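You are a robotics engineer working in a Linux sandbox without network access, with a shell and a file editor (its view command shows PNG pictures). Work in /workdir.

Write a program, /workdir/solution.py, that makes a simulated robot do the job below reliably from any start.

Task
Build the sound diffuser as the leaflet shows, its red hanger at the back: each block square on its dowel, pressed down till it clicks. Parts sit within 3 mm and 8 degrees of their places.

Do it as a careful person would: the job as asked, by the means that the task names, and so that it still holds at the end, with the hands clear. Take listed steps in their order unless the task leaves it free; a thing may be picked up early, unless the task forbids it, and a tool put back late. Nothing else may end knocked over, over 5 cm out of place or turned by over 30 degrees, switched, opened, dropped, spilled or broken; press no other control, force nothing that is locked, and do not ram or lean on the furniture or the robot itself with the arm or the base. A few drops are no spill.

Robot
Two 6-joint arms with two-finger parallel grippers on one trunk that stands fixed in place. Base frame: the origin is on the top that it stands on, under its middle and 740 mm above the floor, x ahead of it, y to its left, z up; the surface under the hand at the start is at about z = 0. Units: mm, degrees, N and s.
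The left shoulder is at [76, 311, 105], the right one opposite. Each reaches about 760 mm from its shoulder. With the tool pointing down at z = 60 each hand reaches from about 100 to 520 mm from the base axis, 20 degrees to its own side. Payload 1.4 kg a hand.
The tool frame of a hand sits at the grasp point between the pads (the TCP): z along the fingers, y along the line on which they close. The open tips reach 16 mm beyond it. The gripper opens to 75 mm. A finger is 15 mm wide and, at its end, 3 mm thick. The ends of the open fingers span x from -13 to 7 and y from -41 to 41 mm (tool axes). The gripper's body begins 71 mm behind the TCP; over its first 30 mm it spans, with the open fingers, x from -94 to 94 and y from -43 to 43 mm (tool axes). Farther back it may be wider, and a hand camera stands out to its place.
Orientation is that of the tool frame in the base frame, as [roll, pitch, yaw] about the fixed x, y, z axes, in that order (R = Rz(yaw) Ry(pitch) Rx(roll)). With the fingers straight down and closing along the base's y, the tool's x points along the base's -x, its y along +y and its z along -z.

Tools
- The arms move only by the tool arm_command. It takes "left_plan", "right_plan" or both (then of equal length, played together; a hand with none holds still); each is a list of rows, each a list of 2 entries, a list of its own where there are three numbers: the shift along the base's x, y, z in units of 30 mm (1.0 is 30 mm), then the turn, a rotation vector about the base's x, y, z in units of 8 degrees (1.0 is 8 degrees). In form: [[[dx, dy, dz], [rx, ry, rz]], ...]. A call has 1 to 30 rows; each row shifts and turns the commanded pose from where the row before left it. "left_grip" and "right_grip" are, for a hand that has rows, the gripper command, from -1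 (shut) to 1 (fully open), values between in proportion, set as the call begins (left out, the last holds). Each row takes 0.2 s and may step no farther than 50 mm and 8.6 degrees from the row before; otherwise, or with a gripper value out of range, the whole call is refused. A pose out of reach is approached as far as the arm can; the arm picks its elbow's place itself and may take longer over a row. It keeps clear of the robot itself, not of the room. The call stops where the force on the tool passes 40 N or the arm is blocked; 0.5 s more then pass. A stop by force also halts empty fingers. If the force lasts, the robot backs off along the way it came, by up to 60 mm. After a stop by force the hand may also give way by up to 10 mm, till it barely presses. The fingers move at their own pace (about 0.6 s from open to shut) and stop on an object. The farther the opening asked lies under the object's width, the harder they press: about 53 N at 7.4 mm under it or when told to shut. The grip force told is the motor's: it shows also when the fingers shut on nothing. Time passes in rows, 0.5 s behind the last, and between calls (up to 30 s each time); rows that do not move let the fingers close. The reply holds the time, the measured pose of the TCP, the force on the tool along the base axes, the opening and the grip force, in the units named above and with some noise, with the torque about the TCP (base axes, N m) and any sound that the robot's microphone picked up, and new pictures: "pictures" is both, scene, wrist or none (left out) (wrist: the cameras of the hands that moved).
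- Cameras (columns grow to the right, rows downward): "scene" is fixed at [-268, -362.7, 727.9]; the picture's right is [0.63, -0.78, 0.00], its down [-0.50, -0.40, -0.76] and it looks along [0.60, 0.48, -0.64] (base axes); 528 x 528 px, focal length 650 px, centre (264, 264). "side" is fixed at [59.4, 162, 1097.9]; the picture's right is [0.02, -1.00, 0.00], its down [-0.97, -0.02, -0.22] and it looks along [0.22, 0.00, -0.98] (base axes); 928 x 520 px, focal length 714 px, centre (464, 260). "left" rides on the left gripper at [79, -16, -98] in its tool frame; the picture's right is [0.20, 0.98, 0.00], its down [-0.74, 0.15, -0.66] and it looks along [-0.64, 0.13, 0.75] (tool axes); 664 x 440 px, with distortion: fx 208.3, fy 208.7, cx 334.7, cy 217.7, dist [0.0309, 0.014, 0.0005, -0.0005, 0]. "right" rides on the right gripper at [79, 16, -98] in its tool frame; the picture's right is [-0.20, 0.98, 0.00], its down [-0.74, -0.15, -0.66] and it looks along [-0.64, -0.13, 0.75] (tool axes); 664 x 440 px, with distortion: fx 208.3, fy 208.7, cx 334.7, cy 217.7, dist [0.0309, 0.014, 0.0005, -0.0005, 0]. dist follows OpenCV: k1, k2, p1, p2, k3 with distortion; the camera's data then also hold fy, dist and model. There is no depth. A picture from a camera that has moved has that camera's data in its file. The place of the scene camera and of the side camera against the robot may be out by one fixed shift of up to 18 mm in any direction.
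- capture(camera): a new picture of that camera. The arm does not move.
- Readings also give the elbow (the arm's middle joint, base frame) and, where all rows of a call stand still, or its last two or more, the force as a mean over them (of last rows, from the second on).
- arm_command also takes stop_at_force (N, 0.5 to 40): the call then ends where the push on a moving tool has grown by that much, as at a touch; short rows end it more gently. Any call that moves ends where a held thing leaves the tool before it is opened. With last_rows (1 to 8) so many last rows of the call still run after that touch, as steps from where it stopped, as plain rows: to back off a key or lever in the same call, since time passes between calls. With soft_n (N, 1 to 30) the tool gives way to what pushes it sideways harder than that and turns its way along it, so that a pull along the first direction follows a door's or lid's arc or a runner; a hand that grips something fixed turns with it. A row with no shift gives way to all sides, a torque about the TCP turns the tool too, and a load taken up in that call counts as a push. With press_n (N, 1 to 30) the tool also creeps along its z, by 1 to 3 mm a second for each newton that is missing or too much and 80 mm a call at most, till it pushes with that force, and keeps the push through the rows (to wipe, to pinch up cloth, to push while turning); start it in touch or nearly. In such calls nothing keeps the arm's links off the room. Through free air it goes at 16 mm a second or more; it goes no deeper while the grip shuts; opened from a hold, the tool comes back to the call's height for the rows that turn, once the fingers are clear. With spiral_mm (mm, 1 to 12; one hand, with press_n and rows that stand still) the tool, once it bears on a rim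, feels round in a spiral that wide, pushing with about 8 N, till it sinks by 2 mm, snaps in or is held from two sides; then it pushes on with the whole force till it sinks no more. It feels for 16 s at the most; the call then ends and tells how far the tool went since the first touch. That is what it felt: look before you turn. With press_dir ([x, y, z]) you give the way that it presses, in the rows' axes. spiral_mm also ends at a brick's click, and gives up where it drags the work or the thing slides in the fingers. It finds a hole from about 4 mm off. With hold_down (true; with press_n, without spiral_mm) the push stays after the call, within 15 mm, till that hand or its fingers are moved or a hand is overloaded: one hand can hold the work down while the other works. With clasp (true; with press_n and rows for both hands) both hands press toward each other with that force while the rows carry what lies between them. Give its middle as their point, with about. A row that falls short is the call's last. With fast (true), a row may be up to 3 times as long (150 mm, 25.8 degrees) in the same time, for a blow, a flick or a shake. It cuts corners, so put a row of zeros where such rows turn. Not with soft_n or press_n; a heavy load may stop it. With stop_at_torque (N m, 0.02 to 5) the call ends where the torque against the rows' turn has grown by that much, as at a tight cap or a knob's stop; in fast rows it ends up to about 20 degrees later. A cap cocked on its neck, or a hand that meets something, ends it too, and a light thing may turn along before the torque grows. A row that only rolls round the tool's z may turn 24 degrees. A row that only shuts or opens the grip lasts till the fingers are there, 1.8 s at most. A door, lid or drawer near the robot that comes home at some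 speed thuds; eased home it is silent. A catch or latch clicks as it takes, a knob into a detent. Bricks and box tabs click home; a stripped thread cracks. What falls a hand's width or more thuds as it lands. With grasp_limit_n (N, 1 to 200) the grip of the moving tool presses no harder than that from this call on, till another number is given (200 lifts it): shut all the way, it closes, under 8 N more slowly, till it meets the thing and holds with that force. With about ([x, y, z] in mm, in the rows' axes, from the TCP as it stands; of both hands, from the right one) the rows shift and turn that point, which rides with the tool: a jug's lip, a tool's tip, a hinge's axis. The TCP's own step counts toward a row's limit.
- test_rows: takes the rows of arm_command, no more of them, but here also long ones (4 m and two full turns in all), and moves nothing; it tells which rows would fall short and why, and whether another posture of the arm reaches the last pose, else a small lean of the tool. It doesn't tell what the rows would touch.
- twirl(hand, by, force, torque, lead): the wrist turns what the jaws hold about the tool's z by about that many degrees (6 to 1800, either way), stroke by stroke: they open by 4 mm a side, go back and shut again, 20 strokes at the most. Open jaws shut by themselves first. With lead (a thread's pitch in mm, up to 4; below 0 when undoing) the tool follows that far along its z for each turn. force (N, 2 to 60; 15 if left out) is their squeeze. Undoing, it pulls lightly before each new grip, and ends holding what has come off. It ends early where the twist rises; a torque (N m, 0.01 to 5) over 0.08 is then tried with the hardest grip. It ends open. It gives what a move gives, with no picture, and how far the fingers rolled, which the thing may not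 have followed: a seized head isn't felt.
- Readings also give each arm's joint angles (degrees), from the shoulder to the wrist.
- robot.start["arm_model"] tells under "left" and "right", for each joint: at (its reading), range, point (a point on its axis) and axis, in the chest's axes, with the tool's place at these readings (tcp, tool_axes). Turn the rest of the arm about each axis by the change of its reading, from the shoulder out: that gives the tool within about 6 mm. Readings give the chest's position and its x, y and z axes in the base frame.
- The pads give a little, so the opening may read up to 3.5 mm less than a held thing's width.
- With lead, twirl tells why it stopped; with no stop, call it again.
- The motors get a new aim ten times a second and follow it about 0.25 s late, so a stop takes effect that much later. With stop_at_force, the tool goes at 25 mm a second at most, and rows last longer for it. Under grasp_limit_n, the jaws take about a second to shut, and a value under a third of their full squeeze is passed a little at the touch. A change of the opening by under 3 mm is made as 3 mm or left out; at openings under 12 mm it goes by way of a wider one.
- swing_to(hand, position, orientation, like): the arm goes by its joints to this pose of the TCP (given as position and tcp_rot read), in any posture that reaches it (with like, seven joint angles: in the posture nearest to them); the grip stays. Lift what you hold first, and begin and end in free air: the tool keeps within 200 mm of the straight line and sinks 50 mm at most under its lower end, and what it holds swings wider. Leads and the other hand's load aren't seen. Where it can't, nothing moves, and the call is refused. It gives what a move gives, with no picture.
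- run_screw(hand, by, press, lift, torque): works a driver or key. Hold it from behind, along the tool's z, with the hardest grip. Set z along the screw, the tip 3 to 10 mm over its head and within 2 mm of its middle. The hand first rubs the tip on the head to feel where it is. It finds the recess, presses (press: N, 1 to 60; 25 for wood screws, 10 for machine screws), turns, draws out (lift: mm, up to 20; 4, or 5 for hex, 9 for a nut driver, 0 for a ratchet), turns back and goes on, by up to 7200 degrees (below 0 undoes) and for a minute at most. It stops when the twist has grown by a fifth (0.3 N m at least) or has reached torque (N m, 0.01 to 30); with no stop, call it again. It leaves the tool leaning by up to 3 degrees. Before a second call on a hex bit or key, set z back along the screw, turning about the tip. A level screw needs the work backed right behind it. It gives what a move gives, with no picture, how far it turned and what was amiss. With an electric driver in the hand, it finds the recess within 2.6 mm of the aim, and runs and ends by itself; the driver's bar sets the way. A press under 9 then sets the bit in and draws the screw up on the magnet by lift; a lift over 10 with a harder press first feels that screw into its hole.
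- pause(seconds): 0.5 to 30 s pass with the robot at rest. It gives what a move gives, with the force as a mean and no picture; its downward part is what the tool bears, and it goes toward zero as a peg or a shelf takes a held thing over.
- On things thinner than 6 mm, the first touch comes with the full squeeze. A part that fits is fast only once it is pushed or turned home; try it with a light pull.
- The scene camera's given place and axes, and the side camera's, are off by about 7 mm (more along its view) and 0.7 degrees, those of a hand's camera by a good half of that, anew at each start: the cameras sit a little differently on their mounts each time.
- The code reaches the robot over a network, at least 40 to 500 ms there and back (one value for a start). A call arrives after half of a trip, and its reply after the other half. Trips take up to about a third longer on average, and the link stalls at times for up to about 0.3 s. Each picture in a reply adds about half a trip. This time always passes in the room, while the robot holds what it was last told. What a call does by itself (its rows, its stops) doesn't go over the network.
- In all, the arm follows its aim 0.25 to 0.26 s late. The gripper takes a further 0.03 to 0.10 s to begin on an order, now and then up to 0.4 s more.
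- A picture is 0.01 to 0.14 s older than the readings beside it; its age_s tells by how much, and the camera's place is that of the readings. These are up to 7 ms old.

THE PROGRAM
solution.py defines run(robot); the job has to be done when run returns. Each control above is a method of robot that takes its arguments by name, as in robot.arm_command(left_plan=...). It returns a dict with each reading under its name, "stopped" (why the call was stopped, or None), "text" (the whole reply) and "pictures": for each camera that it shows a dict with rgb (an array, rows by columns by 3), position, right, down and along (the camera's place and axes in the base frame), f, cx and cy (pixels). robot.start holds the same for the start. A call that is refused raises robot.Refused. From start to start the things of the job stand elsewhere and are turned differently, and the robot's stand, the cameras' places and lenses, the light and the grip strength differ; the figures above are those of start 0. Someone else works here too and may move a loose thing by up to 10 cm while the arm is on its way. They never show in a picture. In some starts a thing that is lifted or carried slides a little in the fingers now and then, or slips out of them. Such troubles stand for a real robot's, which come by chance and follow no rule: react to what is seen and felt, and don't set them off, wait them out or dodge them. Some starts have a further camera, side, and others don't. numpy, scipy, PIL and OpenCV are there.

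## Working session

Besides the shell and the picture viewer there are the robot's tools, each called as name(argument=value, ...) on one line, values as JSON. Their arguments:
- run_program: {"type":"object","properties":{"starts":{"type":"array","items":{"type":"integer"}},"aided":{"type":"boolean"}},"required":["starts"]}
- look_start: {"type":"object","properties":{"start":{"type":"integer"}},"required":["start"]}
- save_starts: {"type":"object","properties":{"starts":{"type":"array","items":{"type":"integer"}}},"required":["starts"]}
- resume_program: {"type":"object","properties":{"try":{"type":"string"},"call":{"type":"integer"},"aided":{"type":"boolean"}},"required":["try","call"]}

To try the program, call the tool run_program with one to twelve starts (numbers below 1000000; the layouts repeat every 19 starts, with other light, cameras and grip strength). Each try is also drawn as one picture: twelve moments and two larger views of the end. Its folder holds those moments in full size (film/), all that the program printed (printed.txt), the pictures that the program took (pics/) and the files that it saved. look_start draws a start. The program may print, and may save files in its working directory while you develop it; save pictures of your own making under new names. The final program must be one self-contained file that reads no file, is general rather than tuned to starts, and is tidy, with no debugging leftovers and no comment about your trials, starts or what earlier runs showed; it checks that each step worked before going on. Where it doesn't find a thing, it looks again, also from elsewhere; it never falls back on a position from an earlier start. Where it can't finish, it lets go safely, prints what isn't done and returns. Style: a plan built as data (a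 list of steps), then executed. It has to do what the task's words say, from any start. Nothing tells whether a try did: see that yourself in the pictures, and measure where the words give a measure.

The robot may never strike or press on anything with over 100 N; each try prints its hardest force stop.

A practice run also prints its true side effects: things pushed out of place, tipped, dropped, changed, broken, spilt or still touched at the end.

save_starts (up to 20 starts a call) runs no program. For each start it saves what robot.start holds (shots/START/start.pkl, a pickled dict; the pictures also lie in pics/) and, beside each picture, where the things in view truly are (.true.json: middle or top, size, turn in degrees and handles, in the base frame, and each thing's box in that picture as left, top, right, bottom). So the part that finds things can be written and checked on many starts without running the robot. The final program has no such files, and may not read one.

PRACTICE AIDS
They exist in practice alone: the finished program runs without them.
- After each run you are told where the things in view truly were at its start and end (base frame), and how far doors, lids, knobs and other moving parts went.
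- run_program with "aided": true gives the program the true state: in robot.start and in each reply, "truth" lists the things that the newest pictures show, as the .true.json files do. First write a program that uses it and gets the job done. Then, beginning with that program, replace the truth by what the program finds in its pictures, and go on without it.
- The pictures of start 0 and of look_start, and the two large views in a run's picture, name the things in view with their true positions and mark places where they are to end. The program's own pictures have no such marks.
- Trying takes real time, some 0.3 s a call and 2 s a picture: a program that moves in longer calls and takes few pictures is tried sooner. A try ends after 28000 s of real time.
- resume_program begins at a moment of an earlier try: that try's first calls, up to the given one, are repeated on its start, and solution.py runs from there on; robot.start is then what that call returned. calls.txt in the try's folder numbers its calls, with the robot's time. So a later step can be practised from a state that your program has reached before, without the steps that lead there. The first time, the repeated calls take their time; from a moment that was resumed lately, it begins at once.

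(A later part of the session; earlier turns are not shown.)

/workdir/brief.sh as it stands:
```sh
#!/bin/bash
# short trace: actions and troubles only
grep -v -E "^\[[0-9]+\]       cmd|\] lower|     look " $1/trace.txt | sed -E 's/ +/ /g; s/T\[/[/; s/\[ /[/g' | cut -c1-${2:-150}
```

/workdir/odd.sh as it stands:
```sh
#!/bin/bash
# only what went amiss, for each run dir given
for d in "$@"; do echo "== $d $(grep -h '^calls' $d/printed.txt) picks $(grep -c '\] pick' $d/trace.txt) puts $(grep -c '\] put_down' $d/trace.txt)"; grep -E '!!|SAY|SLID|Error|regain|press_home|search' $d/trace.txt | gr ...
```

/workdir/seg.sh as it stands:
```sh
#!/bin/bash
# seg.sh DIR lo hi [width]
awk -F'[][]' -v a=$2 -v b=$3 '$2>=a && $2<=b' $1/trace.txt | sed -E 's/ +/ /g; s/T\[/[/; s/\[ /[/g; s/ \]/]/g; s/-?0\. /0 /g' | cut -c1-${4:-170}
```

run_program(starts=[1,2,3,4,7,14,17,18], aided=true)

```text
start 1: the program ran to its end; ended at 1395 s after 796 calls; force stops 0; side effects: none; picture: runs/021_start1/film.png
truly, at the start (base frame, mm): diffuser panel middle [266.0, 280.0, 14.0], turned -179.0 degrees; brown diffuser block middle [389.0, 589.0, 51.0], turned -88.0 degrees; brown diffuser block middle [389.0, 19.0, 51.0], turned -84.0 degrees; brown diffuser block middle [389.0, 515.0, 51.0], turned -86.0 degrees; brown diffuser block middle [389.0, -55.0, 51.0], turned -94.0 degrees; brown diffuser block middle [389.0, 441.0, 51.0], turned -93.0 degrees; blue diffuser block middle [389.0, -129.0, 41.0], turned -85.0 degrees; blue diffuser block middle [344.0, 678.0, 20.0], turned 21.0 degrees; blue diffuser block middle [315.0, 19.0, 41.0], turned -86.0 degrees; blue diffuser block middle [315.0, 515.0, 41.0], turned -86.0 degrees; orange diffuser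 block middle [321.0, -98.0, 26.0], turned 14.0 degrees; orange diffuser block middle [315.0, 441.0, 31.0], turned -93.0 degrees; orange diffuser block middle [281.0, -217.0, 20.0], turned 63.0 degrees; orange diffuser block middle [266.0, 590.0, 26.0], turned -155.0 degrees; cream diffuser block middle [241.0, 19.0, 21.0], turned -91.0 degrees; cream diffuser block middle [243.0, 500.0, 21.0], turned -173.0 degrees
truly, at the end (base frame, mm): diffuser panel middle [339.0, 210.0, 14.0], turned -90.0 degrees; brown diffuser block middle [367.0, 231.0, 59.0], turned -90.0 degrees; brown diffuser block middle [325.0, 105.0, 59.0], turned 1.0 degrees; brown diffuser block middle [283.0, 315.0, 59.0], turned -90.0 degrees; brown diffuser block middle [283.0, 147.0, 59.0], turned -90.0 degrees; brown diffuser block middle [325.0, 273.0, 59.0], turned 180.0 degrees; blue diffuser block middle [283.0, 231.0, 49.0], turned -90.0 degrees; blue diffuser block middle [367.0, 315.0, 49.0], turned -180.0 degrees; blue diffuser block middle [367.0, 147.0, 49.0], turned 180.0 degrees; blue diffuser block middle [325.0, 189.0, 49.0], turned -90.0 degrees; orange diffuser block middle [283.0, 189.0, 39.0], turned 0.0 degrees; orange diffuser block middle [325.0, 315.0, 39.0], turned -91.0 degrees; orange diffuser block middle [283.0, 105.0, 39.0], turned -89.0 degrees; orange diffuser block middle [367.0, 189.0, 39.0], turned 179.0 degrees; cream diffuser block middle [325.0, 231.0, 29.0], turned -90.0 degrees; cream diffuser block middle [325.0, 147.0, 29.0], turned -180.0 degrees
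The diffuser is built.
calls 796 cpu 88 seated 18 home 18 heading -90.3

start 2: the program ran to its end; ended at 1369 s after 767 calls; force stops 0; side effects: none; picture: runs/021_start2/film.png
truly, at the start (base frame, mm): diffuser panel middle [296.0, 206.0, 14.0], turned -179.0 degrees; brown diffuser block middle [414.0, 624.0, 20.0], turned 171.0 degrees; brown diffuser block middle [439.0, -31.0, 51.0], turned -85.0 degrees; brown diffuser block middle [439.0, 465.0, 51.0], turned -86.0 degrees; brown diffuser block middle [439.0, -105.0, 51.0], turned -94.0 degrees; brown diffuser block middle [439.0, 391.0, 51.0], turned -93.0 degrees; blue diffuser block middle [439.0, -179.0, 41.0], turned -85.0 degrees; blue diffuser block middle [365.0, 539.0, 41.0], turned -97.0 degrees; blue diffuser block middle [365.0, -31.0, 41.0], turned -86.0 degrees; blue diffuser block middle [365.0, 465.0, 41.0], turned -86.0 degrees; orange diffuser block middle [365.0, -105.0, 31.0], turned -90.0 degrees; orange diffuser block middle [365.0, 391.0, 31.0], turned -93.0 degrees; orange diffuser block middle [420.0, -268.0, 20.0], turned 66.0 degrees; orange diffuser block middle [291.0, 539.0, 31.0], turned -93.0 degrees; cream diffuser block middle [291.0, -31.0, 21.0], turned -91.0 degrees; cream diffuser block middle [288.0, 478.0, 21.0], turned 96.0 degrees
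truly, at the end (base frame, mm): diffuser panel middle [339.0, 168.0, 14.0], turned -91.0 degrees; brown diffuser block middle [284.0, 273.0, 59.0], turned 89.0 degrees; brown diffuser block middle [323.0, 63.0, 59.0], turned -1.0 degrees; brown diffuser block middle [367.0, 188.0, 59.0], turned -90.0 degrees; brown diffuser block middle [282.0, 105.0, 59.0], turned -90.0 degrees; brown diffuser block middle [326.0, 231.0, 59.0], turned 180.0 degrees; blue diffuser block middle [366.0, 104.0, 49.0], turned -91.0 degrees; blue diffuser block middle [368.0, 272.0, 49.0], turned 179.0 degrees; blue diffuser block middle [325.0, 147.0, 49.0], turned -90.0 degrees; blue diffuser block middle [283.0, 189.0, 49.0], turned 179.0 degrees; orange diffuser block middle [283.0, 147.0, 39.0], turned -1.0 degrees; orange diffuser block middle [326.0, 273.0, 39.0], turned -91.0 degrees; orange diffuser block middle [281.0, 63.0, 39.0], turned -91.0 degrees; orange diffuser block middle [367.0, 146.0, 39.0], turned -90.0 degrees; cream diffuser block middle [284.0, 231.0, 29.0], turned -90.0 degrees; cream diffuser block middle [368.0, 230.0, 29.0], turned -1.0 degrees
The diffuser is built.
calls 767 cpu 67 seated 18 home 18 heading -90.6

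start 3: the program ran to its end; ended at 1437 s after 755 calls; force stops 0; side effects: none; picture: runs/021_start3/film.png
truly, at the start (base frame, mm): diffuser panel middle [277.0, 211.0, 14.0], turned 164.0 degrees; brown diffuser block middle [430.0, 548.0, 51.0], turned -71.0 degrees; brown diffuser block middle [423.0, -3.0, 51.0], turned -87.0 degrees; brown diffuser block middle [439.0, 465.0, 51.0], turned -86.0 degrees; brown diffuser block middle [419.0, -77.0, 51.0], turned -97.0 degrees; brown diffuser block middle [439.0, 391.0, 51.0], turned -93.0 degrees; blue diffuser block middle [459.0, -269.0, 20.0], turned -9.0 degrees; blue diffuser block middle [342.0, 531.0, 26.0], turned 10.0 degrees; blue diffuser block middle [349.0, 0.0, 41.0], turned -88.0 degrees; blue diffuser block middle [365.0, 465.0, 41.0], turned -86.0 degrees; orange diffuser block middle [345.0, -73.0, 31.0], turned -93.0 degrees; orange diffuser block middle [365.0, 391.0, 31.0], turned -93.0 degrees; orange diffuser block middle [369.0, -242.0, 20.0], turned -101.0 degrees; orange diffuser block middle [326.0, 628.0, 20.0], turned -36.0 degrees; cream diffuser block middle [275.0, 4.0, 21.0], turned -94.0 degrees; cream diffuser block middle [304.0, 460.0, 21.0], turned -180.0 degrees
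truly, at the end (base frame, mm): diffuser panel middle [350.0, 200.0, 14.0], turned -89.0 degrees; brown diffuser block middle [292.0, 304.0, 59.0], turned -89.0 degrees; brown diffuser block middle [338.0, 95.0, 59.0], turned 1.0 degrees; brown diffuser block middle [335.0, 263.0, 59.0], turned -89.0 degrees; brown diffuser block middle [295.0, 136.0, 59.0], turned -89.0 degrees; brown diffuser block middle [378.0, 221.0, 59.0], turned -179.0 degrees; blue diffuser block middle [294.0, 220.0, 49.0], turned -90.0 degrees; blue diffuser block middle [376.0, 305.0, 49.0], turned -179.0 degrees; blue diffuser block middle [336.0, 179.0, 49.0], turned -89.0 degrees; blue diffuser block middle [379.0, 137.0, 49.0], turned -179.0 degrees; orange diffuser block middle [296.0, 94.0, 39.0], turned 1.0 degrees; orange diffuser block middle [334.0, 305.0, 39.0], turned -89.0 degrees; orange diffuser block middle [294.0, 178.0, 39.0], turned 1.0 degrees; orange diffuser block middle [378.0, 179.0, 39.0], turned -179.0 degrees; cream diffuser block middle [377.0, 263.0, 29.0], turned -89.0 degrees; cream diffuser block middle [293.0, 262.0, 29.0], turned -179.0 degrees
The diffuser is built.
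calls 755 cpu 92 seated 18 home 18 heading -89.7

start 4: the program ran to its end; ended at 1314 s after 749 calls; force stops 0; side effects: none; picture: runs/021_start4/film.png
truly, at the start (base frame, mm): diffuser panel middle [270.0, 113.0, 14.0], turned -172.0 degrees; brown diffuser block middle [464.0, 523.0, 22.0], turned -180.0 degrees; brown diffuser block middle [454.0, -124.0, 51.0], turned -87.0 degrees; brown diffuser block middle [439.0, 365.0, 51.0], turned -86.0 degrees; brown diffuser block middle [451.0, -198.0, 51.0], turned -96.0 degrees; brown diffuser block middle [439.0, 291.0, 51.0], turned -93.0 degrees; blue diffuser block middle [444.0, -259.0, 26.0], turned -105.0 degrees; blue diffuser block middle [320.0, 529.0, 20.0], turned -175.0 degrees; blue diffuser block middle [380.0, -122.0, 41.0], turned -88.0 degrees; blue diffuser block middle [365.0, 365.0, 41.0], turned -86.0 degrees; orange diffuser block middle [377.0, -195.0, 31.0], turned -93.0 degrees; orange diffuser block middle [365.0, 291.0, 31.0], turned -93.0 degrees; orange diffuser block middle [354.0, -356.0, 20.0], turned -130.0 degrees; orange diffuser block middle [291.0, 439.0, 31.0], turned -93.0 degrees; cream diffuser block middle [306.0, -119.0, 21.0], turned -93.0 degrees; cream diffuser block middle [291.0, 365.0, 21.0], turned -90.0 degrees
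truly, at the end (base frame, mm): diffuser panel middle [383.0, 93.0, 14.0], turned -90.0 degrees; brown diffuser block middle [328.0, 198.0, 59.0], turned 90.0 degrees; brown diffuser block middle [327.0, 30.0, 59.0], turned -90.0 degrees; brown diffuser block middle [370.0, 156.0, 59.0], turned -91.0 degrees; brown diffuser block middle [369.0, -12.0, 59.0], turned 180.0 degrees; brown diffuser block middle [411.0, 114.0, 59.0], turned -90.0 degrees; blue diffuser block middle [411.0, 30.0, 49.0], turned 0.0 degrees; blue diffuser block middle [412.0, 198.0, 49.0], turned 180.0 degrees; blue diffuser block middle [369.0, 72.0, 49.0], turned -90.0 degrees; blue diffuser block middle [327.0, 114.0, 49.0], turned 180.0 degrees; orange diffuser block middle [327.0, -12.0, 39.0], turned 0.0 degrees; orange diffuser block middle [327.0, 72.0, 39.0], turned -91.0 degrees; orange diffuser block middle [411.0, 72.0, 39.0], turned 0.0 degrees; orange diffuser block middle [370.0, 198.0, 39.0], turned -90.0 degrees; cream diffuser block middle [412.0, 156.0, 29.0], turned -90.0 degrees; cream diffuser block middle [328.0, 156.0, 29.0], turned -90.0 degrees
Trying again: the cream block doesn't rest as it seemed to.
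The diffuser is built.
calls 749 cpu 82 seated 18 home 18 heading -90.4

start 7: the program ran to its end; ended at 1876 s after 1040 calls; force stops 0; side effects: none; picture: runs/021_start7/film.png
truly, at the start (base frame, mm): diffuser panel middle [288.0, 189.0, 14.0], turned 30.0 degrees; brown diffuser block middle [439.0, 539.0, 51.0], turned -88.0 degrees; brown diffuser block middle [439.0, -31.0, 51.0], turned -84.0 degrees; brown diffuser block middle [437.0, 462.0, 26.0], turned -89.0 degrees; brown diffuser block middle [439.0, -105.0, 51.0], turned -94.0 degrees; brown diffuser block middle [439.0, 391.0, 51.0], turned -93.0 degrees; blue diffuser block middle [410.0, -174.0, 26.0], turned 13.0 degrees; blue diffuser block middle [390.0, 628.0, 20.0], turned -174.0 degrees; blue diffuser block middle [348.0, -27.0, 26.0], turned 163.0 degrees; blue diffuser block middle [369.0, 483.0, 26.0], turned -5.0 degrees; orange diffuser block middle [365.0, -105.0, 31.0], turned -90.0 degrees; orange diffuser block middle [365.0, 391.0, 31.0], turned -93.0 degrees; orange diffuser block middle [284.0, -251.0, 20.0], turned -169.0 degrees; orange diffuser block middle [304.0, 624.0, 20.0], turned 15.0 degrees; cream diffuser block middle [291.0, -31.0, 21.0], turned -91.0 degrees; cream diffuser block middle [291.0, 465.0, 21.0], turned -90.0 degrees
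truly, at the end (base frame, mm): diffuser panel middle [350.0, 160.0, 14.0], turned -90.0 degrees; brown diffuser block middle [336.0, 222.0, 59.0], turned -180.0 degrees; brown diffuser block middle [336.0, 54.0, 59.0], turned 1.0 degrees; brown diffuser block middle [293.0, 264.0, 59.0], turned -90.0 degrees; brown diffuser block middle [294.0, 96.0, 59.0], turned -90.0 degrees; brown diffuser block middle [378.0, 181.0, 59.0], turned -89.0 degrees; blue diffuser block middle [336.0, 138.0, 49.0], turned -179.0 degrees; blue diffuser block middle [377.0, 265.0, 49.0], turned 180.0 degrees; blue diffuser block middle [378.0, 97.0, 49.0], turned -179.0 degrees; blue diffuser block middle [294.0, 180.0, 49.0], turned 0.0 degrees; orange diffuser block middle [294.0, 138.0, 39.0], turned 0.0 degrees; orange diffuser block middle [378.0, 139.0, 39.0], turned -179.0 degrees; orange diffuser block middle [294.0, 54.0, 39.0], turned 0.0 degrees; orange diffuser block middle [335.0, 264.0, 39.0], turned -180.0 degrees; cream diffuser block middle [378.0, 223.0, 29.0], turned 180.0 degrees; cream diffuser block middle [294.0, 222.0, 29.0], turned -180.0 degrees
Trying again: a block has slipped out of the left hand.
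Trying again: a block has slipped out of the left hand.
Trying again: the blue block doesn't rest as it seemed to.
Trying again: a block has slipped out of the left hand.
The diffuser is built.
calls 1040 cpu 167 seated 18 home 18 heading -89.7

start 14: the program ran to its end; ended at 1616 s after 801 calls; force stops 0; side effects: none; picture: runs/021_start14/film.png
truly, at the start (base frame, mm): diffuser panel middle [304.0, 106.0, 14.0], turned 173.0 degrees; brown diffuser block middle [396.0, 572.0, 22.0], turned 172.0 degrees; brown diffuser block middle [382.0, -66.0, 51.0], turned -81.0 degrees; brown diffuser block middle [378.0, 439.0, 26.0], turned -88.0 degrees; brown diffuser block middle [387.0, -140.0, 51.0], turned -90.0 degrees; brown diffuser block middle [380.0, 341.0, 54.0], turned -93.0 degrees; blue diffuser block middle [391.0, -214.0, 41.0], turned -81.0 degrees; blue diffuser block middle [296.0, 576.0, 20.0], turned 175.0 degrees; blue diffuser block middle [308.0, -71.0, 41.0], turned -82.0 degrees; blue diffuser block middle [301.0, 420.0, 26.0], turned 1.0 degrees; orange diffuser block middle [313.0, -144.0, 31.0], turned -87.0 degrees; orange diffuser block middle [315.0, 341.0, 31.0], turned -93.0 degrees; orange diffuser block middle [274.0, -305.0, 20.0], turned -172.0 degrees; orange diffuser block middle [197.0, 580.0, 20.0], turned -158.0 degrees; cream diffuser block middle [234.0, -75.0, 21.0], turned -87.0 degrees; cream diffuser block middle [241.0, 415.0, 21.0], turned -90.0 degrees
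truly, at the end (base frame, mm): diffuser panel middle [347.0, 132.0, 14.0], turned -90.0 degrees; brown diffuser block middle [292.0, 237.0, 59.0], turned -90.0 degrees; brown diffuser block middle [333.0, 27.0, 59.0], turned 0.0 degrees; brown diffuser block middle [334.0, 195.0, 59.0], turned -90.0 degrees; brown diffuser block middle [291.0, 69.0, 59.0], turned -90.0 degrees; brown diffuser block middle [375.0, 152.0, 59.0], turned -90.0 degrees; blue diffuser block middle [375.0, 68.0, 49.0], turned -90.0 degrees; blue diffuser block middle [376.0, 236.0, 49.0], turned -90.0 degrees; blue diffuser block middle [333.0, 111.0, 49.0], turned -90.0 degrees; blue diffuser block middle [291.0, 153.0, 49.0], turned 90.0 degrees; orange diffuser block middle [291.0, 111.0, 39.0], turned 0.0 degrees; orange diffuser block middle [375.0, 110.0, 39.0], turned -90.0 degrees; orange diffuser block middle [291.0, 27.0, 39.0], turned -90.0 degrees; orange diffuser block middle [334.0, 237.0, 39.0], turned -180.0 degrees; cream diffuser block middle [376.0, 194.0, 29.0], turned -90.0 degrees; cream diffuser block middle [292.0, 195.0, 29.0], turned -90.0 degrees
The diffuser is built.
calls 801 cpu 95 seated 18 home 18 heading -90.3

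start 17: the program ran to its end; ended at 2111 s after 1006 calls; force stops 0; side effects: none; picture: runs/021_start17/film.png
truly, at the start (base frame, mm): diffuser panel middle [331.0, 131.0, 14.0], turned -162.0 degrees; brown diffuser block middle [439.0, 562.0, 20.0], turned -14.0 degrees; brown diffuser block middle [439.0, -81.0, 51.0], turned -84.0 degrees; brown diffuser block middle [439.0, 415.0, 51.0], turned -86.0 degrees; brown diffuser block middle [439.0, -155.0, 51.0], turned -94.0 degrees; brown diffuser block middle [439.0, 341.0, 51.0], turned -93.0 degrees; blue diffuser block middle [439.0, -229.0, 41.0], turned -85.0 degrees; blue diffuser block middle [343.0, 483.0, 26.0], turned -111.0 degrees; blue diffuser block middle [365.0, -81.0, 41.0], turned -86.0 degrees; blue diffuser block middle [365.0, 415.0, 41.0], turned -86.0 degrees; orange diffuser block middle [373.0, -169.0, 26.0], turned -26.0 degrees; orange diffuser block middle [365.0, 341.0, 31.0], turned -93.0 degrees; orange diffuser block middle [384.0, -313.0, 20.0], turned 18.0 degrees; orange diffuser block middle [305.0, 575.0, 20.0], turned -18.0 degrees; cream diffuser block middle [291.0, -81.0, 21.0], turned -91.0 degrees; cream diffuser block middle [291.0, 415.0, 21.0], turned -90.0 degrees
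truly, at the end (base frame, mm): diffuser panel middle [350.0, 116.0, 14.0], turned -90.0 degrees; brown diffuser block middle [294.0, 221.0, 59.0], turned -90.0 degrees; brown diffuser block middle [336.0, 11.0, 59.0], turned 0.0 degrees; brown diffuser block middle [336.0, 179.0, 59.0], turned -179.0 degrees; brown diffuser block middle [294.0, 53.0, 59.0], turned -90.0 degrees; brown diffuser block middle [378.0, 137.0, 59.0], turned -180.0 degrees; blue diffuser block middle [378.0, 53.0, 49.0], turned -89.0 degrees; blue diffuser block middle [378.0, 221.0, 49.0], turned 90.0 degrees; blue diffuser block middle [336.0, 95.0, 49.0], turned -89.0 degrees; blue diffuser block middle [294.0, 137.0, 49.0], turned 179.0 degrees; orange diffuser block middle [378.0, 95.0, 39.0], turned -179.0 degrees; orange diffuser block middle [294.0, 95.0, 39.0], turned -89.0 degrees; orange diffuser block middle [294.0, 11.0, 39.0], turned -89.0 degrees; orange diffuser block middle [336.0, 221.0, 39.0], turned 91.0 degrees; cream diffuser block middle [336.0, 137.0, 29.0], turned -88.0 degrees; cream diffuser block middle [294.0, 179.0, 29.0], turned -89.0 degrees
Trying again: the orange block doesn't rest as it seemed to.
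Trying again: something isn't where it was.
Trying again: the orange block doesn't rest as it seemed to.
The diffuser is built.
calls 1006 cpu 155 seated 18 home 18 heading -90.6

start 18: the program ran to its end; ended at 1566 s after 791 calls; force stops 0; side effects: none; picture: runs/021_start18/film.png
truly, at the start (base frame, mm): diffuser panel middle [310.0, 180.0, 14.0], turned -30.0 degrees; brown diffuser block middle [439.0, 539.0, 51.0], turned -88.0 degrees; brown diffuser block middle [439.0, -31.0, 51.0], turned -84.0 degrees; brown diffuser block middle [439.0, 465.0, 51.0], turned -86.0 degrees; brown diffuser block middle [439.0, -105.0, 51.0], turned -94.0 degrees; brown diffuser block middle [439.0, 391.0, 51.0], turned -93.0 degrees; blue diffuser block middle [458.0, -253.0, 20.0], turned 2.0 degrees; blue diffuser block middle [379.0, 614.0, 20.0], turned -5.0 degrees; blue diffuser block middle [365.0, -31.0, 41.0], turned -86.0 degrees; blue diffuser block middle [365.0, 465.0, 41.0], turned -86.0 degrees; orange diffuser block middle [365.0, -105.0, 31.0], turned -90.0 degrees; orange diffuser block middle [365.0, 391.0, 31.0], turned -93.0 degrees; orange diffuser block middle [344.0, -268.0, 20.0], turned -77.0 degrees; orange diffuser block middle [272.0, 617.0, 20.0], turned -119.0 degrees; cream diffuser block middle [309.0, -37.0, 21.0], turned -9.0 degrees; cream diffuser block middle [291.0, 465.0, 21.0], turned -90.0 degrees
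truly, at the end (base frame, mm): diffuser panel middle [346.0, 161.0, 14.0], turned -91.0 degrees; brown diffuser block middle [292.0, 267.0, 59.0], turned -91.0 degrees; brown diffuser block middle [330.0, 56.0, 59.0], turned -2.0 degrees; brown diffuser block middle [333.0, 224.0, 59.0], turned -92.0 degrees; brown diffuser block middle [289.0, 99.0, 59.0], turned -91.0 degrees; brown diffuser block middle [374.0, 182.0, 59.0], turned 180.0 degrees; blue diffuser block middle [331.0, 140.0, 49.0], turned -1.0 degrees; blue diffuser block middle [376.0, 266.0, 49.0], turned 179.0 degrees; blue diffuser block middle [373.0, 98.0, 49.0], turned 179.0 degrees; blue diffuser block middle [290.0, 183.0, 49.0], turned 179.0 degrees; orange diffuser block middle [289.0, 141.0, 39.0], turned -1.0 degrees; orange diffuser block middle [334.0, 266.0, 39.0], turned -90.0 degrees; orange diffuser block middle [288.0, 57.0, 39.0], turned 180.0 degrees; orange diffuser block middle [373.0, 140.0, 39.0], turned 89.0 degrees; cream diffuser block middle [375.0, 224.0, 29.0], turned -1.0 degrees; cream diffuser block middle [291.0, 225.0, 29.0], turned -91.0 degrees
Trying again: the orange block doesn't rest as it seemed to.
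The diffuser is built.
calls 791 cpu 92 seated 18 home 18 heading -90.8
```

```bash
cd /workdir; N=22 ./odd.sh runs/021_start*
```

```text
== runs/021_start1 calls 796 cpu 88 seated 18 home 18 heading -90.3 picks 25 puts 7
[418] !! SPIRAL dz -38.7 [-0.3, 0.0, -1.0] stopped in row 2 (right hand): it sank and bears again, or is held from two sides; the 
[588] !! SPIRAL dz -4.2 [1.7, -1.1, 9.8] None ['the right tool went since the first touch: [0.1, -1.0, -1.7]']
[589] !! RESYNC dz 1.6 [-0.6, -0.5, -0.3] stopped in row 1 (right hand): the force on the tool changed by as much as was asked; th
[589] !! lower -> False
[622] !! SPIRAL dz -12.3 [0.0, -1.6, 3.4] stopped in row 2 (right hand): it sank and bears again, or is held from two sides; the c
[795] SAY The diffuser is built.
== runs/021_start14 calls 801 cpu 95 seated 18 home 18 heading -90.3 picks 26 puts 8
[439] !! SPIRAL dz -27.8 [-1.4, 1.1, 3.6] stopped in row 2 (left hand): it sank and bears again, or is held from two sides; the co
[800] SAY The diffuser is built.
== runs/021_start17 calls 1006 cpu 155 seated 18 home 18 heading -90.6 picks 34 puts 12
[186] !! SPIRAL dz -0.6 [-2.7, 2.3, 6.1] None ['the left tool went since the first touch: [0.0, -0.3, -0.1]']
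[187] !! RESYNC dz 0.7 [1.0, -0.1, 0.2] stopped in row 1 (left hand): the force on the tool changed by as much as was asked; the c
[187] !! lower -> False
[209] !! pick -> False
[211] !! TROUBLE the orange block doesn't rest as it seemed to
[213] regain
[213] search ([411.9 -361.2 0. ]) <9> 3
[223] !! TROUBLE the orange block doesn't rest as it seemed to
[225] regain
[225] search ([414.2 -359. 0. ]) <9> 3
[242] SLID [-3. 0. -1.3 -0. 16. 0. ]
[243] !! insert -> False
[263] !! TROUBLE something isn't where it was
[265] regain
[265] search ([172.3 52.2 0. ]) <9> 3
[330] !! SPIRAL dz 0.3 [-1.8, -0.2, 10.8] None ['the left tool went since the first touch: [-0.3, -0.2, 0.0]']
[331] !! RESYNC dz 0.4 [-0.6, 1.0, -1.2] stopped in row 1 (left hand): the force on the tool changed by as much as was asked; the 
[331] !! lower -> False
[351] !! SPIRAL dz -1.1 [-0.5, 1.6, 10.3] None ['the left tool went since the first touch: [0.0, -0.2, 0.0]']
[352] !! RESYNC dz 1.1 [-0.5, -0.1, 0.3] stopped in row 1 (left hand): the force on the tool changed by as much as was asked; the 
[352] !! lower -> False
[365] !! SPIRAL dz 0.2 [-0.8, 0.9, 10.8] None ['the left tool went since the first touch: [-0.2, -0.1, 0.0]']
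== runs/021_start18 calls 791 cpu 92 seated 18 home 18 heading -90.8 picks 25 puts 6
[254] !! SPIRAL dz -1.4 [-0.6, -3.8, 8.8] None ['the right tool went since the first touch: [-0.4, -0.2, -0.2]']
[255] !! RESYNC dz 0.8 [-0.5, 0.0, -0.5] stopped in row 1 (right hand): the force on the tool changed by as much as was asked; the
[255] !! lower -> False
[326] !! TROUBLE the orange block doesn't rest as it seemed to
[328] regain
[328] search ([184.6 147.8 0. ]) <9> 3
[424] !! SPIRAL dz -1.0 [0.1, 1.8, 9.1] None ['the left tool went since the first touch: [-0.4, 0.1, -0.3]']
[425] !! RESYNC dz 0.6 [-1.7, 0.2, -0.4] stopped in row 1 (left hand): the force on the tool changed by as much as was asked; the 
[425] !! lower -> False
[744] !! SPIRAL dz -28.8 [-1.4, 0.2, 4.6] stopped in row 2 (left hand): it sank and bears again, or is held from two sides; the co
[790] SAY The diffuser is built.
== runs/021_start2 calls 767 cpu 67 seated 18 home 18 heading -90.6 picks 21 puts 3
[570] !! SPIRAL dz -0.7 [-0.9, -1.5, 9.9] None ['the right tool went since the first touch: [0.0, -0.6, -0.3]']
[571] !! RESYNC dz 1.0 [1.4, 0.2, 0.2] stopped in row 1 (right hand): the force on the tool changed by as much as was asked; the c
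[571] !! lower -> False
[766] SAY The diffuser is built.
== runs/021_start3 calls 755 cpu 92 seated 18 home 18 heading -89.7 picks 25 puts 7
[216] !! SPIRAL dz -10.1 [0.3, 0.0, 3.5] stopped in row 2 (right hand): it sank and bears again, or is held from two sides; the co
[418] !! SPIRAL dz -1.0 [-3.2, 1.1, 7.7] None ['the left tool went since the first touch: [0.7, 0.1, -0.2]']
[419] !! RESYNC dz 0.5 [-0.4, -0.5, 1.7] stopped in row 1 (left hand): the force on the tool changed by as much as was asked; the 
[419] !! lower -> False
[567] !! SPIRAL dz -2.2 [0.0, -3.6, 9.1] None ['the right tool went since the first touch: [1.4, 8.1, -0.3]']
[568] !! RESYNC dz 1.1 [0.1, -0.6, -1.4] stopped in row 1 (right hand): the force on the tool changed by as much as was asked; the
[568] !! lower -> False
[631] !! SPIRAL dz -10.9 [1.5, 0.9, -0.2] snap stopped in row 2 (right hand): it sank and bears again, or is held from two sides; 
[754] SAY The diffuser is built.
== runs/021_start4 calls 749 cpu 82 seated 18 home 18 heading -90.4 picks 23 puts 4
[97] !! SPIRAL dz -0.4 [-1.4, -1.0, 4.9] None ['the right tool went since the first touch: [0.0, -0.2, 0.0]']
[98] !! RESYNC dz 1.4 [0.8, 0.3, 0.6] stopped in row 1 (right hand): the force on the tool changed by as much as was asked; the co
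[98] !! lower -> False
[173] !! TROUBLE the cream block doesn't rest as it seemed to
[175] regain
[175] search ([283. 365.9 0. ]) <9> 3
[558] !! SPIRAL dz -1.7 [-3.6, -0.6, 10.2] None ['the right tool went since the first touch: [0.0, 0.0, -0.4]']
[559] !! RESYNC dz 1.3 [-0.6, 0.4, 0.5] stopped in row 1 (right hand): the force on the tool changed by as much as was asked; the 
[559] !! lower -> False
[748] SAY The diffuser is built.
== runs/021_start7 calls 1040 cpu 167 seated 18 home 18 heading -89.7 picks 36 puts 17
[143] SLID [4.7 0. -1.5 0. 10.3 0. ]
[144] !! insert -> False
[215] SLID [-0.2 0. 3.6 0. -2. -0. ]
[216] !! insert -> False
[360] !! SPIRAL dz -13.8 [0.9, 1.2, 0.4] snap stopped in row 2 (right hand): it sank and bears again, or is held from two sides; t
[376] SLID [7.9 0. 8.4 0. 22. -0. ]
[377] !! insert -> False
[515] !! TROUBLE a block has slipped out of the left hand
[516] regain
[516] search ([349.9 -30.4 0. ]) <9> 3
[624] !! TROUBLE a block has slipped out of the left hand
[626] regain
[626] search ([173.6 459.5 0. ]) <9> 3
[701] !! TROUBLE the blue block doesn't rest as it seemed to
[703] regain
[703] search ([319.5 410.5 0. ]) <9> 3
[887] !! SPIRAL dz -16.4 [-0.6, 0.9, 2.3] stopped in row 2 (left hand): it sank and bears again, or is held from two sides; the co
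[908] !! TROUBLE a block has slipped out of the left hand
[910] regain
[910] search ([331.9 436. 0. ]) <9> 3
[947] SLID [3. 0. 2.5 -0. 1.3 0. ]
[948] !! insert -> False
```

View /workdir/runs/021_start17/film.png

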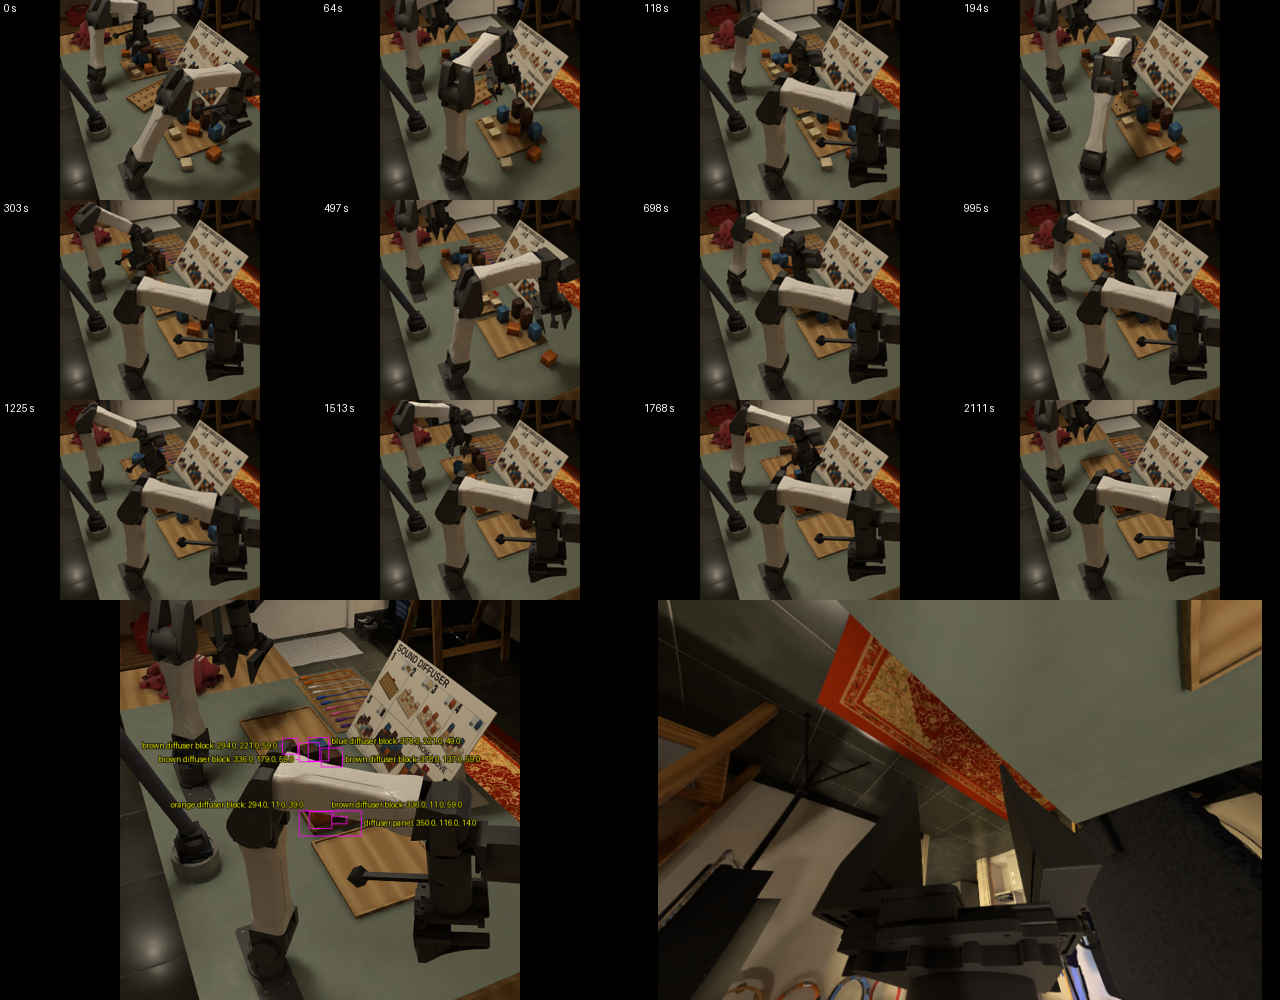

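```bash
cd /workdir && N=80 ./odd.sh runs/021_start17 | tail -n +20 | grep -v RESYNC | cut -c1-120; ./seg.sh runs/021_start17 316 395 170 | grep -v "cmd thread" | head -70
```

```text
[351] !! SPIRAL dz -1.1 [-0.5, 1.6, 10.3] None ['the left tool went since the first touch: [0.0, -0.2, 0.0]']
[352] !! lower -> False
[365] !! SPIRAL dz 0.2 [-0.8, 0.9, 10.8] None ['the left tool went since the first touch: [-0.2, -0.1, 0.0]']
[366] !! lower -> False
[369] !! insert -> False
[378] !! TROUBLE the orange block doesn't rest as it seemed to
[380] regain
[380] search ([171.5 39.8 0. ]) <9> 3
[390] !! TROUBLE the orange block doesn't rest as it seemed to
[392] regain
[392] search ([170.9 36.3 0. ]) <9> 3
[632] !! SPIRAL dz -18.3 [-0.1, -0.2, 1.2] stopped in row 2 (left hand): it sank and bears again, or is held from two si
[716] !! SPIRAL dz -28.8 [0.0, 0.2, 4.5] stopped in row 2 (left hand): it sank and bears again, or is held from two side
[746] !! SPIRAL dz -21.2 [-0.6, -0.1, 0.9] stopped in row 2 (right hand): it sank and bears again, or is held from two s
[872] !! SPIRAL dz -2.1 [-3.0, 2.0, 8.9] None ['the left tool went since the first touch: [1.6, 0.5, -0.8]']
[873] !! lower -> False
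[878] SLID [1.1 -0. -0.6 -0. 5. -0. ]
[879] !! insert -> False
[1005] SAY The diffuser is built.
[320] cmd sink foot[-2.7 -2.2 16.7] lean[1. 0.6] yaw-0.1 F [1.2 -1. 1.2] w 39.4 
[329] cmd sink foot[2. 1.3 15.3] lean[-0.4 -0.5] yaw0.3 F [-0.5 0.3 11.] w 39.4 
[330] !! SPIRAL dz 0.3 [-1.8, -0.2, 10.8] None ['the left tool went since the first touch: [-0.3, -0.2, 0.0]']
[331] !! RESYNC dz 0.4 [-0.6, 1.0, -1.2] stopped in row 1 (left hand): the force on the tool changed by as much as was asked; the commanded pose now lies on the row's lin
[331] !! lower -> False
[332] cmd relax foot[0.4 -1.9 15.9] lean[-0.1 -0.8] yaw1.0 F [-0.3 1.1 -2.] w 39.2 
[333] cmd lift foot[0.2 -2.4 44.4] lean[0.4 -0.5] yaw1.1 F [-1.5 0.2 -1.7] w 39.2 
[334] cmd settle foot[-0.2 -3.8 32.] lean[1.4 1.3] yaw-0.4 F [-0.9 1.2 -1.6] w 39.2 
[335] cmd settle foot[-1.3 -0.1 40.] lean[0.6 0.3] yaw-0.1 F [0.3 -0.6 -0.5] w 39.2 
[336] look left wood:93/0.89[0.1 0 0 0 0 0.] orange:28/0.46[-0.1 -0.1 0.2 0 0 -0.] 
[336] lower left orange#6(hand)[1.6 -0.2 15.7]s6.0 (2 5)
[337] cmd sink foot[3.5 -0.4 36.1] lean[-0.2 -0.1] yaw-0.1 F [2. -1.4 1.] w 39.2 
[341] cmd sink foot[3.9 3.7 19.2] lean[-0.2 -0.3] yaw-0.1 F [1.3 -3.2 -0.3] w 39.2 
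[350] cmd sink foot[-0.3 -0.4 15.7] lean[0 -0.3] yaw0.5 F [0.5 0.1 4.2] w 39.2 
[351] !! SPIRAL dz -1.1 [-0.5, 1.6, 10.3] None ['the left tool went since the first touch: [0.0, -0.2, 0.0]']
[352] !! RESYNC dz 1.1 [-0.5, -0.1, 0.3] stopped in row 1 (left hand): the force on the tool changed by as much as was asked; the commanded pose now lies on the row's lin
[352] !! lower -> False
[353] cmd relax foot[0.5 -1. 15.8] lean[-0.6 -0.9] yaw1.6 F [0 0.3 -0.1] w 39.2 
[354] cmd lift foot[0.5 -0.7 40.6] lean[-0.3 -0.6] yaw1.7 F [0.5 0.2 -0.4] w 39.2 
[355] cmd settle foot[-0.4 -0.6 40.] lean[0.3 0.2] yaw0.1 F [-1.6 1.3 -1.1] w 39.2 
[356] look left wood:92/0.91[0 0 0 0 0 0.] orange:28/0.50[-0.1 0 0.3 0 -0.1 -0.] 
[356] lower left orange#6(hand)[1.5 -0.2 16.]s6.0 (2 5)
[357] cmd sink foot[-1.6 -1.9 30.4] lean[0.2 0.3] yaw-0.2 F [1. -1.8 1.] w 39.2 
[360] cmd sink foot[-1.5 -1.1 19.4] lean[0.2 0.1] yaw-0.1 F [2.2 -0.2 -0.6] w 39.2 
[361] cmd sink foot[-0.7 -0.3 17.4] lean[0 -0.1] yaw-0.0 F [1.3 -0.5 0.4] w 39.2 
[364] cmd sink foot[0.8 0.3 15.4] lean[-0.7 -0.5] yaw0.1 F [-0.1 -0.1 9.9] w 39.2 
[365] !! SPIRAL dz 0.2 [-0.8, 0.9, 10.8] None ['the left tool went since the first touch: [-0.2, -0.1, 0.0]']
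[366] !! RESYNC dz 1.1 [0.4, 1.3, -0.2] stopped in row 1 (left hand): the force on the tool changed by as much as was asked; the commanded pose now lies on the row's line
[366] !! lower -> False
[367] cmd relax foot[1.8 -0.7 16.7] lean[-1.1 -1.3] yaw-0.6 F [-0.7 0.3 -0.3] w 39.2 
[368] cmd lift foot[0.9 -0.9 39.8] lean[-0.6 -1.] yaw-0.5 F [-1.4 0.5 -1.8] w 39.2 
[369] cmd lift foot[-1. -2.8 59.2] lean[0 -0.5] yaw-0.6 F [0 1.4 -0.9] w 39.2 
[369] !! insert -> False
[369] put_down orange#6(hand)[1.5 -0.2 16.]s6.0 [172. 40 25.]t-180y180
[371] look left wood:110/0.74[-0.4 -0.1 0 0 0 -0.1] orange:28/0.46[0 0 0 0 0 0.] 
[373] cmd put_down F [0.5 1.3 15.1] w 39.2 
[376] pick orange#6|[172.2 41.1 25.]s6.0 left [172.2 42.7 39.9]t15y-90
[378] look left wood:110/0.75[-0.6 -0.3 0 0 0 0.1] orange:52/0.50[-0.7 -1.3 -0.1 0 0 1.2] 
[378] !! TROUBLE the orange block doesn't rest as it seemed to
[378] recover
[380] regain
[380] search ([171.5 39.8 0.]) <9> 3
[382] look left wood:157/0.87[0.3 0.1 0 0 0 0.] 
[384] look left wood:200/0.83[0.5 0.1 0 0 0 -0.] 
[387] look left wood:152/0.91[0.2 -0.6 0 0 0 0.1] 
[387] find ( )
[387] pick orange#6|[172. 37.3 23.9]s2.3 right [171.5 36.3 38.9]t12y93
[390] look right wood:146/0.48[0.2 0.1 0 0 0 0.] orange:52/0.31[-1.1 -0.9 -0.6 0.2 0 -0.9] 
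[390] !! TROUBLE the orange block doesn't rest as it seemed to
[390] recover
[392] regain
[392] search ([170.9 36.3 0.]) <9> 3
[394] look right wood:177/0.86[-0.2 0 0 0 0 -0.1] 
```

```bash
cd /workdir && cat show.py | head -40; ./brief.sh runs/021_start17 170 | sed -n '/^\[20[0-9]\]/,/^\[41[0-9]\]/p' | grep -v "SPIRAL\|RESYNC" | head -70
```

```text
from dv import *
class Run:
    def __init__(s,f):
        A=load(f+'/log.pkl');s.calls=[x for x in A if x[0]!='note'];s.states={x[1]['n']:x[1]['state'] for x in A if x[0]=='note' and 'n' in x[1]}
    def reading(s,i,h):
        while h+'_position' not in s.calls[i][2]:i-=1
        r=s.calls[i][2];return ik(BASE[h],read_pose(r,h)),r[h+'_gripper_width']
    def world(s,i):
        w=World();e,T=s.states[max(k for k in s.states if k<=i)];w.errors={h:np.r_[v,np.zeros(24-len(v))] for h,v in e.items()}
        for t,(c,p,h,sl,su) in zip([w.panel]+w.blocks,T):t.pose,t.hand,t.slot,t.sure=p,h,sl,su
        return w
    def view(s,i,w=None):
        n,k,r=s.calls[i];h=k['camera'];first=next(x[2]['pictures'][h] for x in s.calls[1:] if x[0]=='capture' and x[1]['camera']==h)
        v=View(r['pictures'][h],h,*s.reading(i,h),table_tone(tones(first['rgb'])));(w or s.world(i)).place_view(v);return v
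    def truth(s,i,name):return [t for t in s.calls[i][2].get('truth',[]) if name in t['name']]
if __name__=='__main__':
    R=Run(sys.argv[1]);ims=[];sc=float(sys.argv[2])
    for a in sys.argv[3:]:
        i=int(a.rstrip('cr'));w=R.world(i) if i>=min(R.states) else R.world(min(R.states));v=R.view(i,w)
        im=cv2.resize(classes(v),None,fx=sc,fy=sc) if a[-1]=='c' else cv2.resize(np.clip(v.image[:,:,::-1]*1.3,0,255).astype('u1'),None,fx=sc,fy=sc) if a[-1]=='r' else overlay(w,v,s=sc,gain=1.3)
        im=im[:int(330*sc)];cv2.putText(im,a,(4,20),0,.7,(255,255,255),2);ims.append(im)
    cv2.imwrite('tmp/a.png',mont(ims,max(1,int(2000//(664*sc)))))
[206] pick orange#6_[371. -318.4 19.7]s6.0 right [374.8 -317.1 33.7]t11y18
[209] !! pick -> False
[209] pick orange#6_[412.7 -358.9 19.7]s6.0 right [418.3 -357.1 33.8]t1y17
[211] !! TROUBLE the orange block doesn't rest as it seemed to
[211] recover
[213] regain
[213] search ([411.9 -361.2 0. ]) <9> 3
[220] find ( )
[220] pick orange#6|[414.2 -359. 25.3]s6.0 right [413.3 -357.2 40.2]t16y-79
[223] !! TROUBLE the orange block doesn't rest as it seemed to
[223] recover
[225] regain
[225] search ([414.2 -359. 0. ]) <9> 3
[232] find ( )
[232] pick orange#6|[412.2 -360.9 21.6]s6.0 right [408.8 -362. 36. ]t26y14
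[240] insert orange#6(hand)[4.9 0. 15. ]s6.0 (2 5)
[242] SLID [-3. 0. -1.3 -0. 16. 0. ]
[243] !! insert -> False
[243] put_down orange#6(hand)[1.9 0. 13.7]s6.0 [172. 52. 25.]t-180y-135
[251] pick orange#3_[361.6 -172.6 26. ]s6.0 right [350.8 -163. 38.9]t26y-43
[260] put_down orange#3(hand)[-7.7 0. 18.8]s6.0 [160. -56. 20.]t90y-90
[263] !! TROUBLE something isn't where it was
[263] recover
[265] regain
[265] search ([172.3 52.2 0. ]) <9> 3
[272] find ( )
[272] put_down orange#3(hand)[-8.4 -0.3 18.4]s6.0 [160. -56. 20.]t90y-113
[280] pick orange#3_[160.1 -56.3 20. ]s6.0 left [166.8 -40.3 30.6]t45y-113
[290] put_down orange#3(hand)[-5.5 0. 18.2]s6.0 [184. 148. 25.]t-180y180
[298] pick orange#6|[172.4 52.4 27.8]s6.0 left [172.3 52.9 42.8]t10y-47
[306] insert orange#6(hand)[2.1 0. 15.3]s6.0 (2 5)
[331] !! lower -> False
[352] !! lower -> False
[366] !! lower -> False
[369] !! insert -> False
[369] put_down orange#6(hand)[1.5 -0.2 16. ]s6.0 [172. 40. 25.]t-180y180
[376] pick orange#6|[172.2 41.1 25. ]s6.0 left [172.2 42.7 39.9]t15y-90
[378] !! TROUBLE the orange block doesn't rest as it seemed to
[378] recover
[380] regain
[380] search ([171.5 39.8 0. ]) <9> 3
[387] find ( )
[387] pick orange#6|[172. 37.3 23.9]s2.3 right [171.5 36.3 38.9]t12y93
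[390] !! TROUBLE the orange block doesn't rest as it seemed to
[390] recover
[392] regain
[392] search ([170.9 36.3 0. ]) <9> 3
[399] find ( )
[399] pick orange#6_[171.9 38.3 20.1]s4.0 left [170.6 61.2 27.5]t50y-95
[408] put_down orange#6(hand)[-7.6 0. 22.7]s4.0 [160. -68. 25.]t-180y-158
[417] pick orange#6|[160.7 -69.1 25. ]s5.9 left [159.2 -69.7 39.9]t15y23
```

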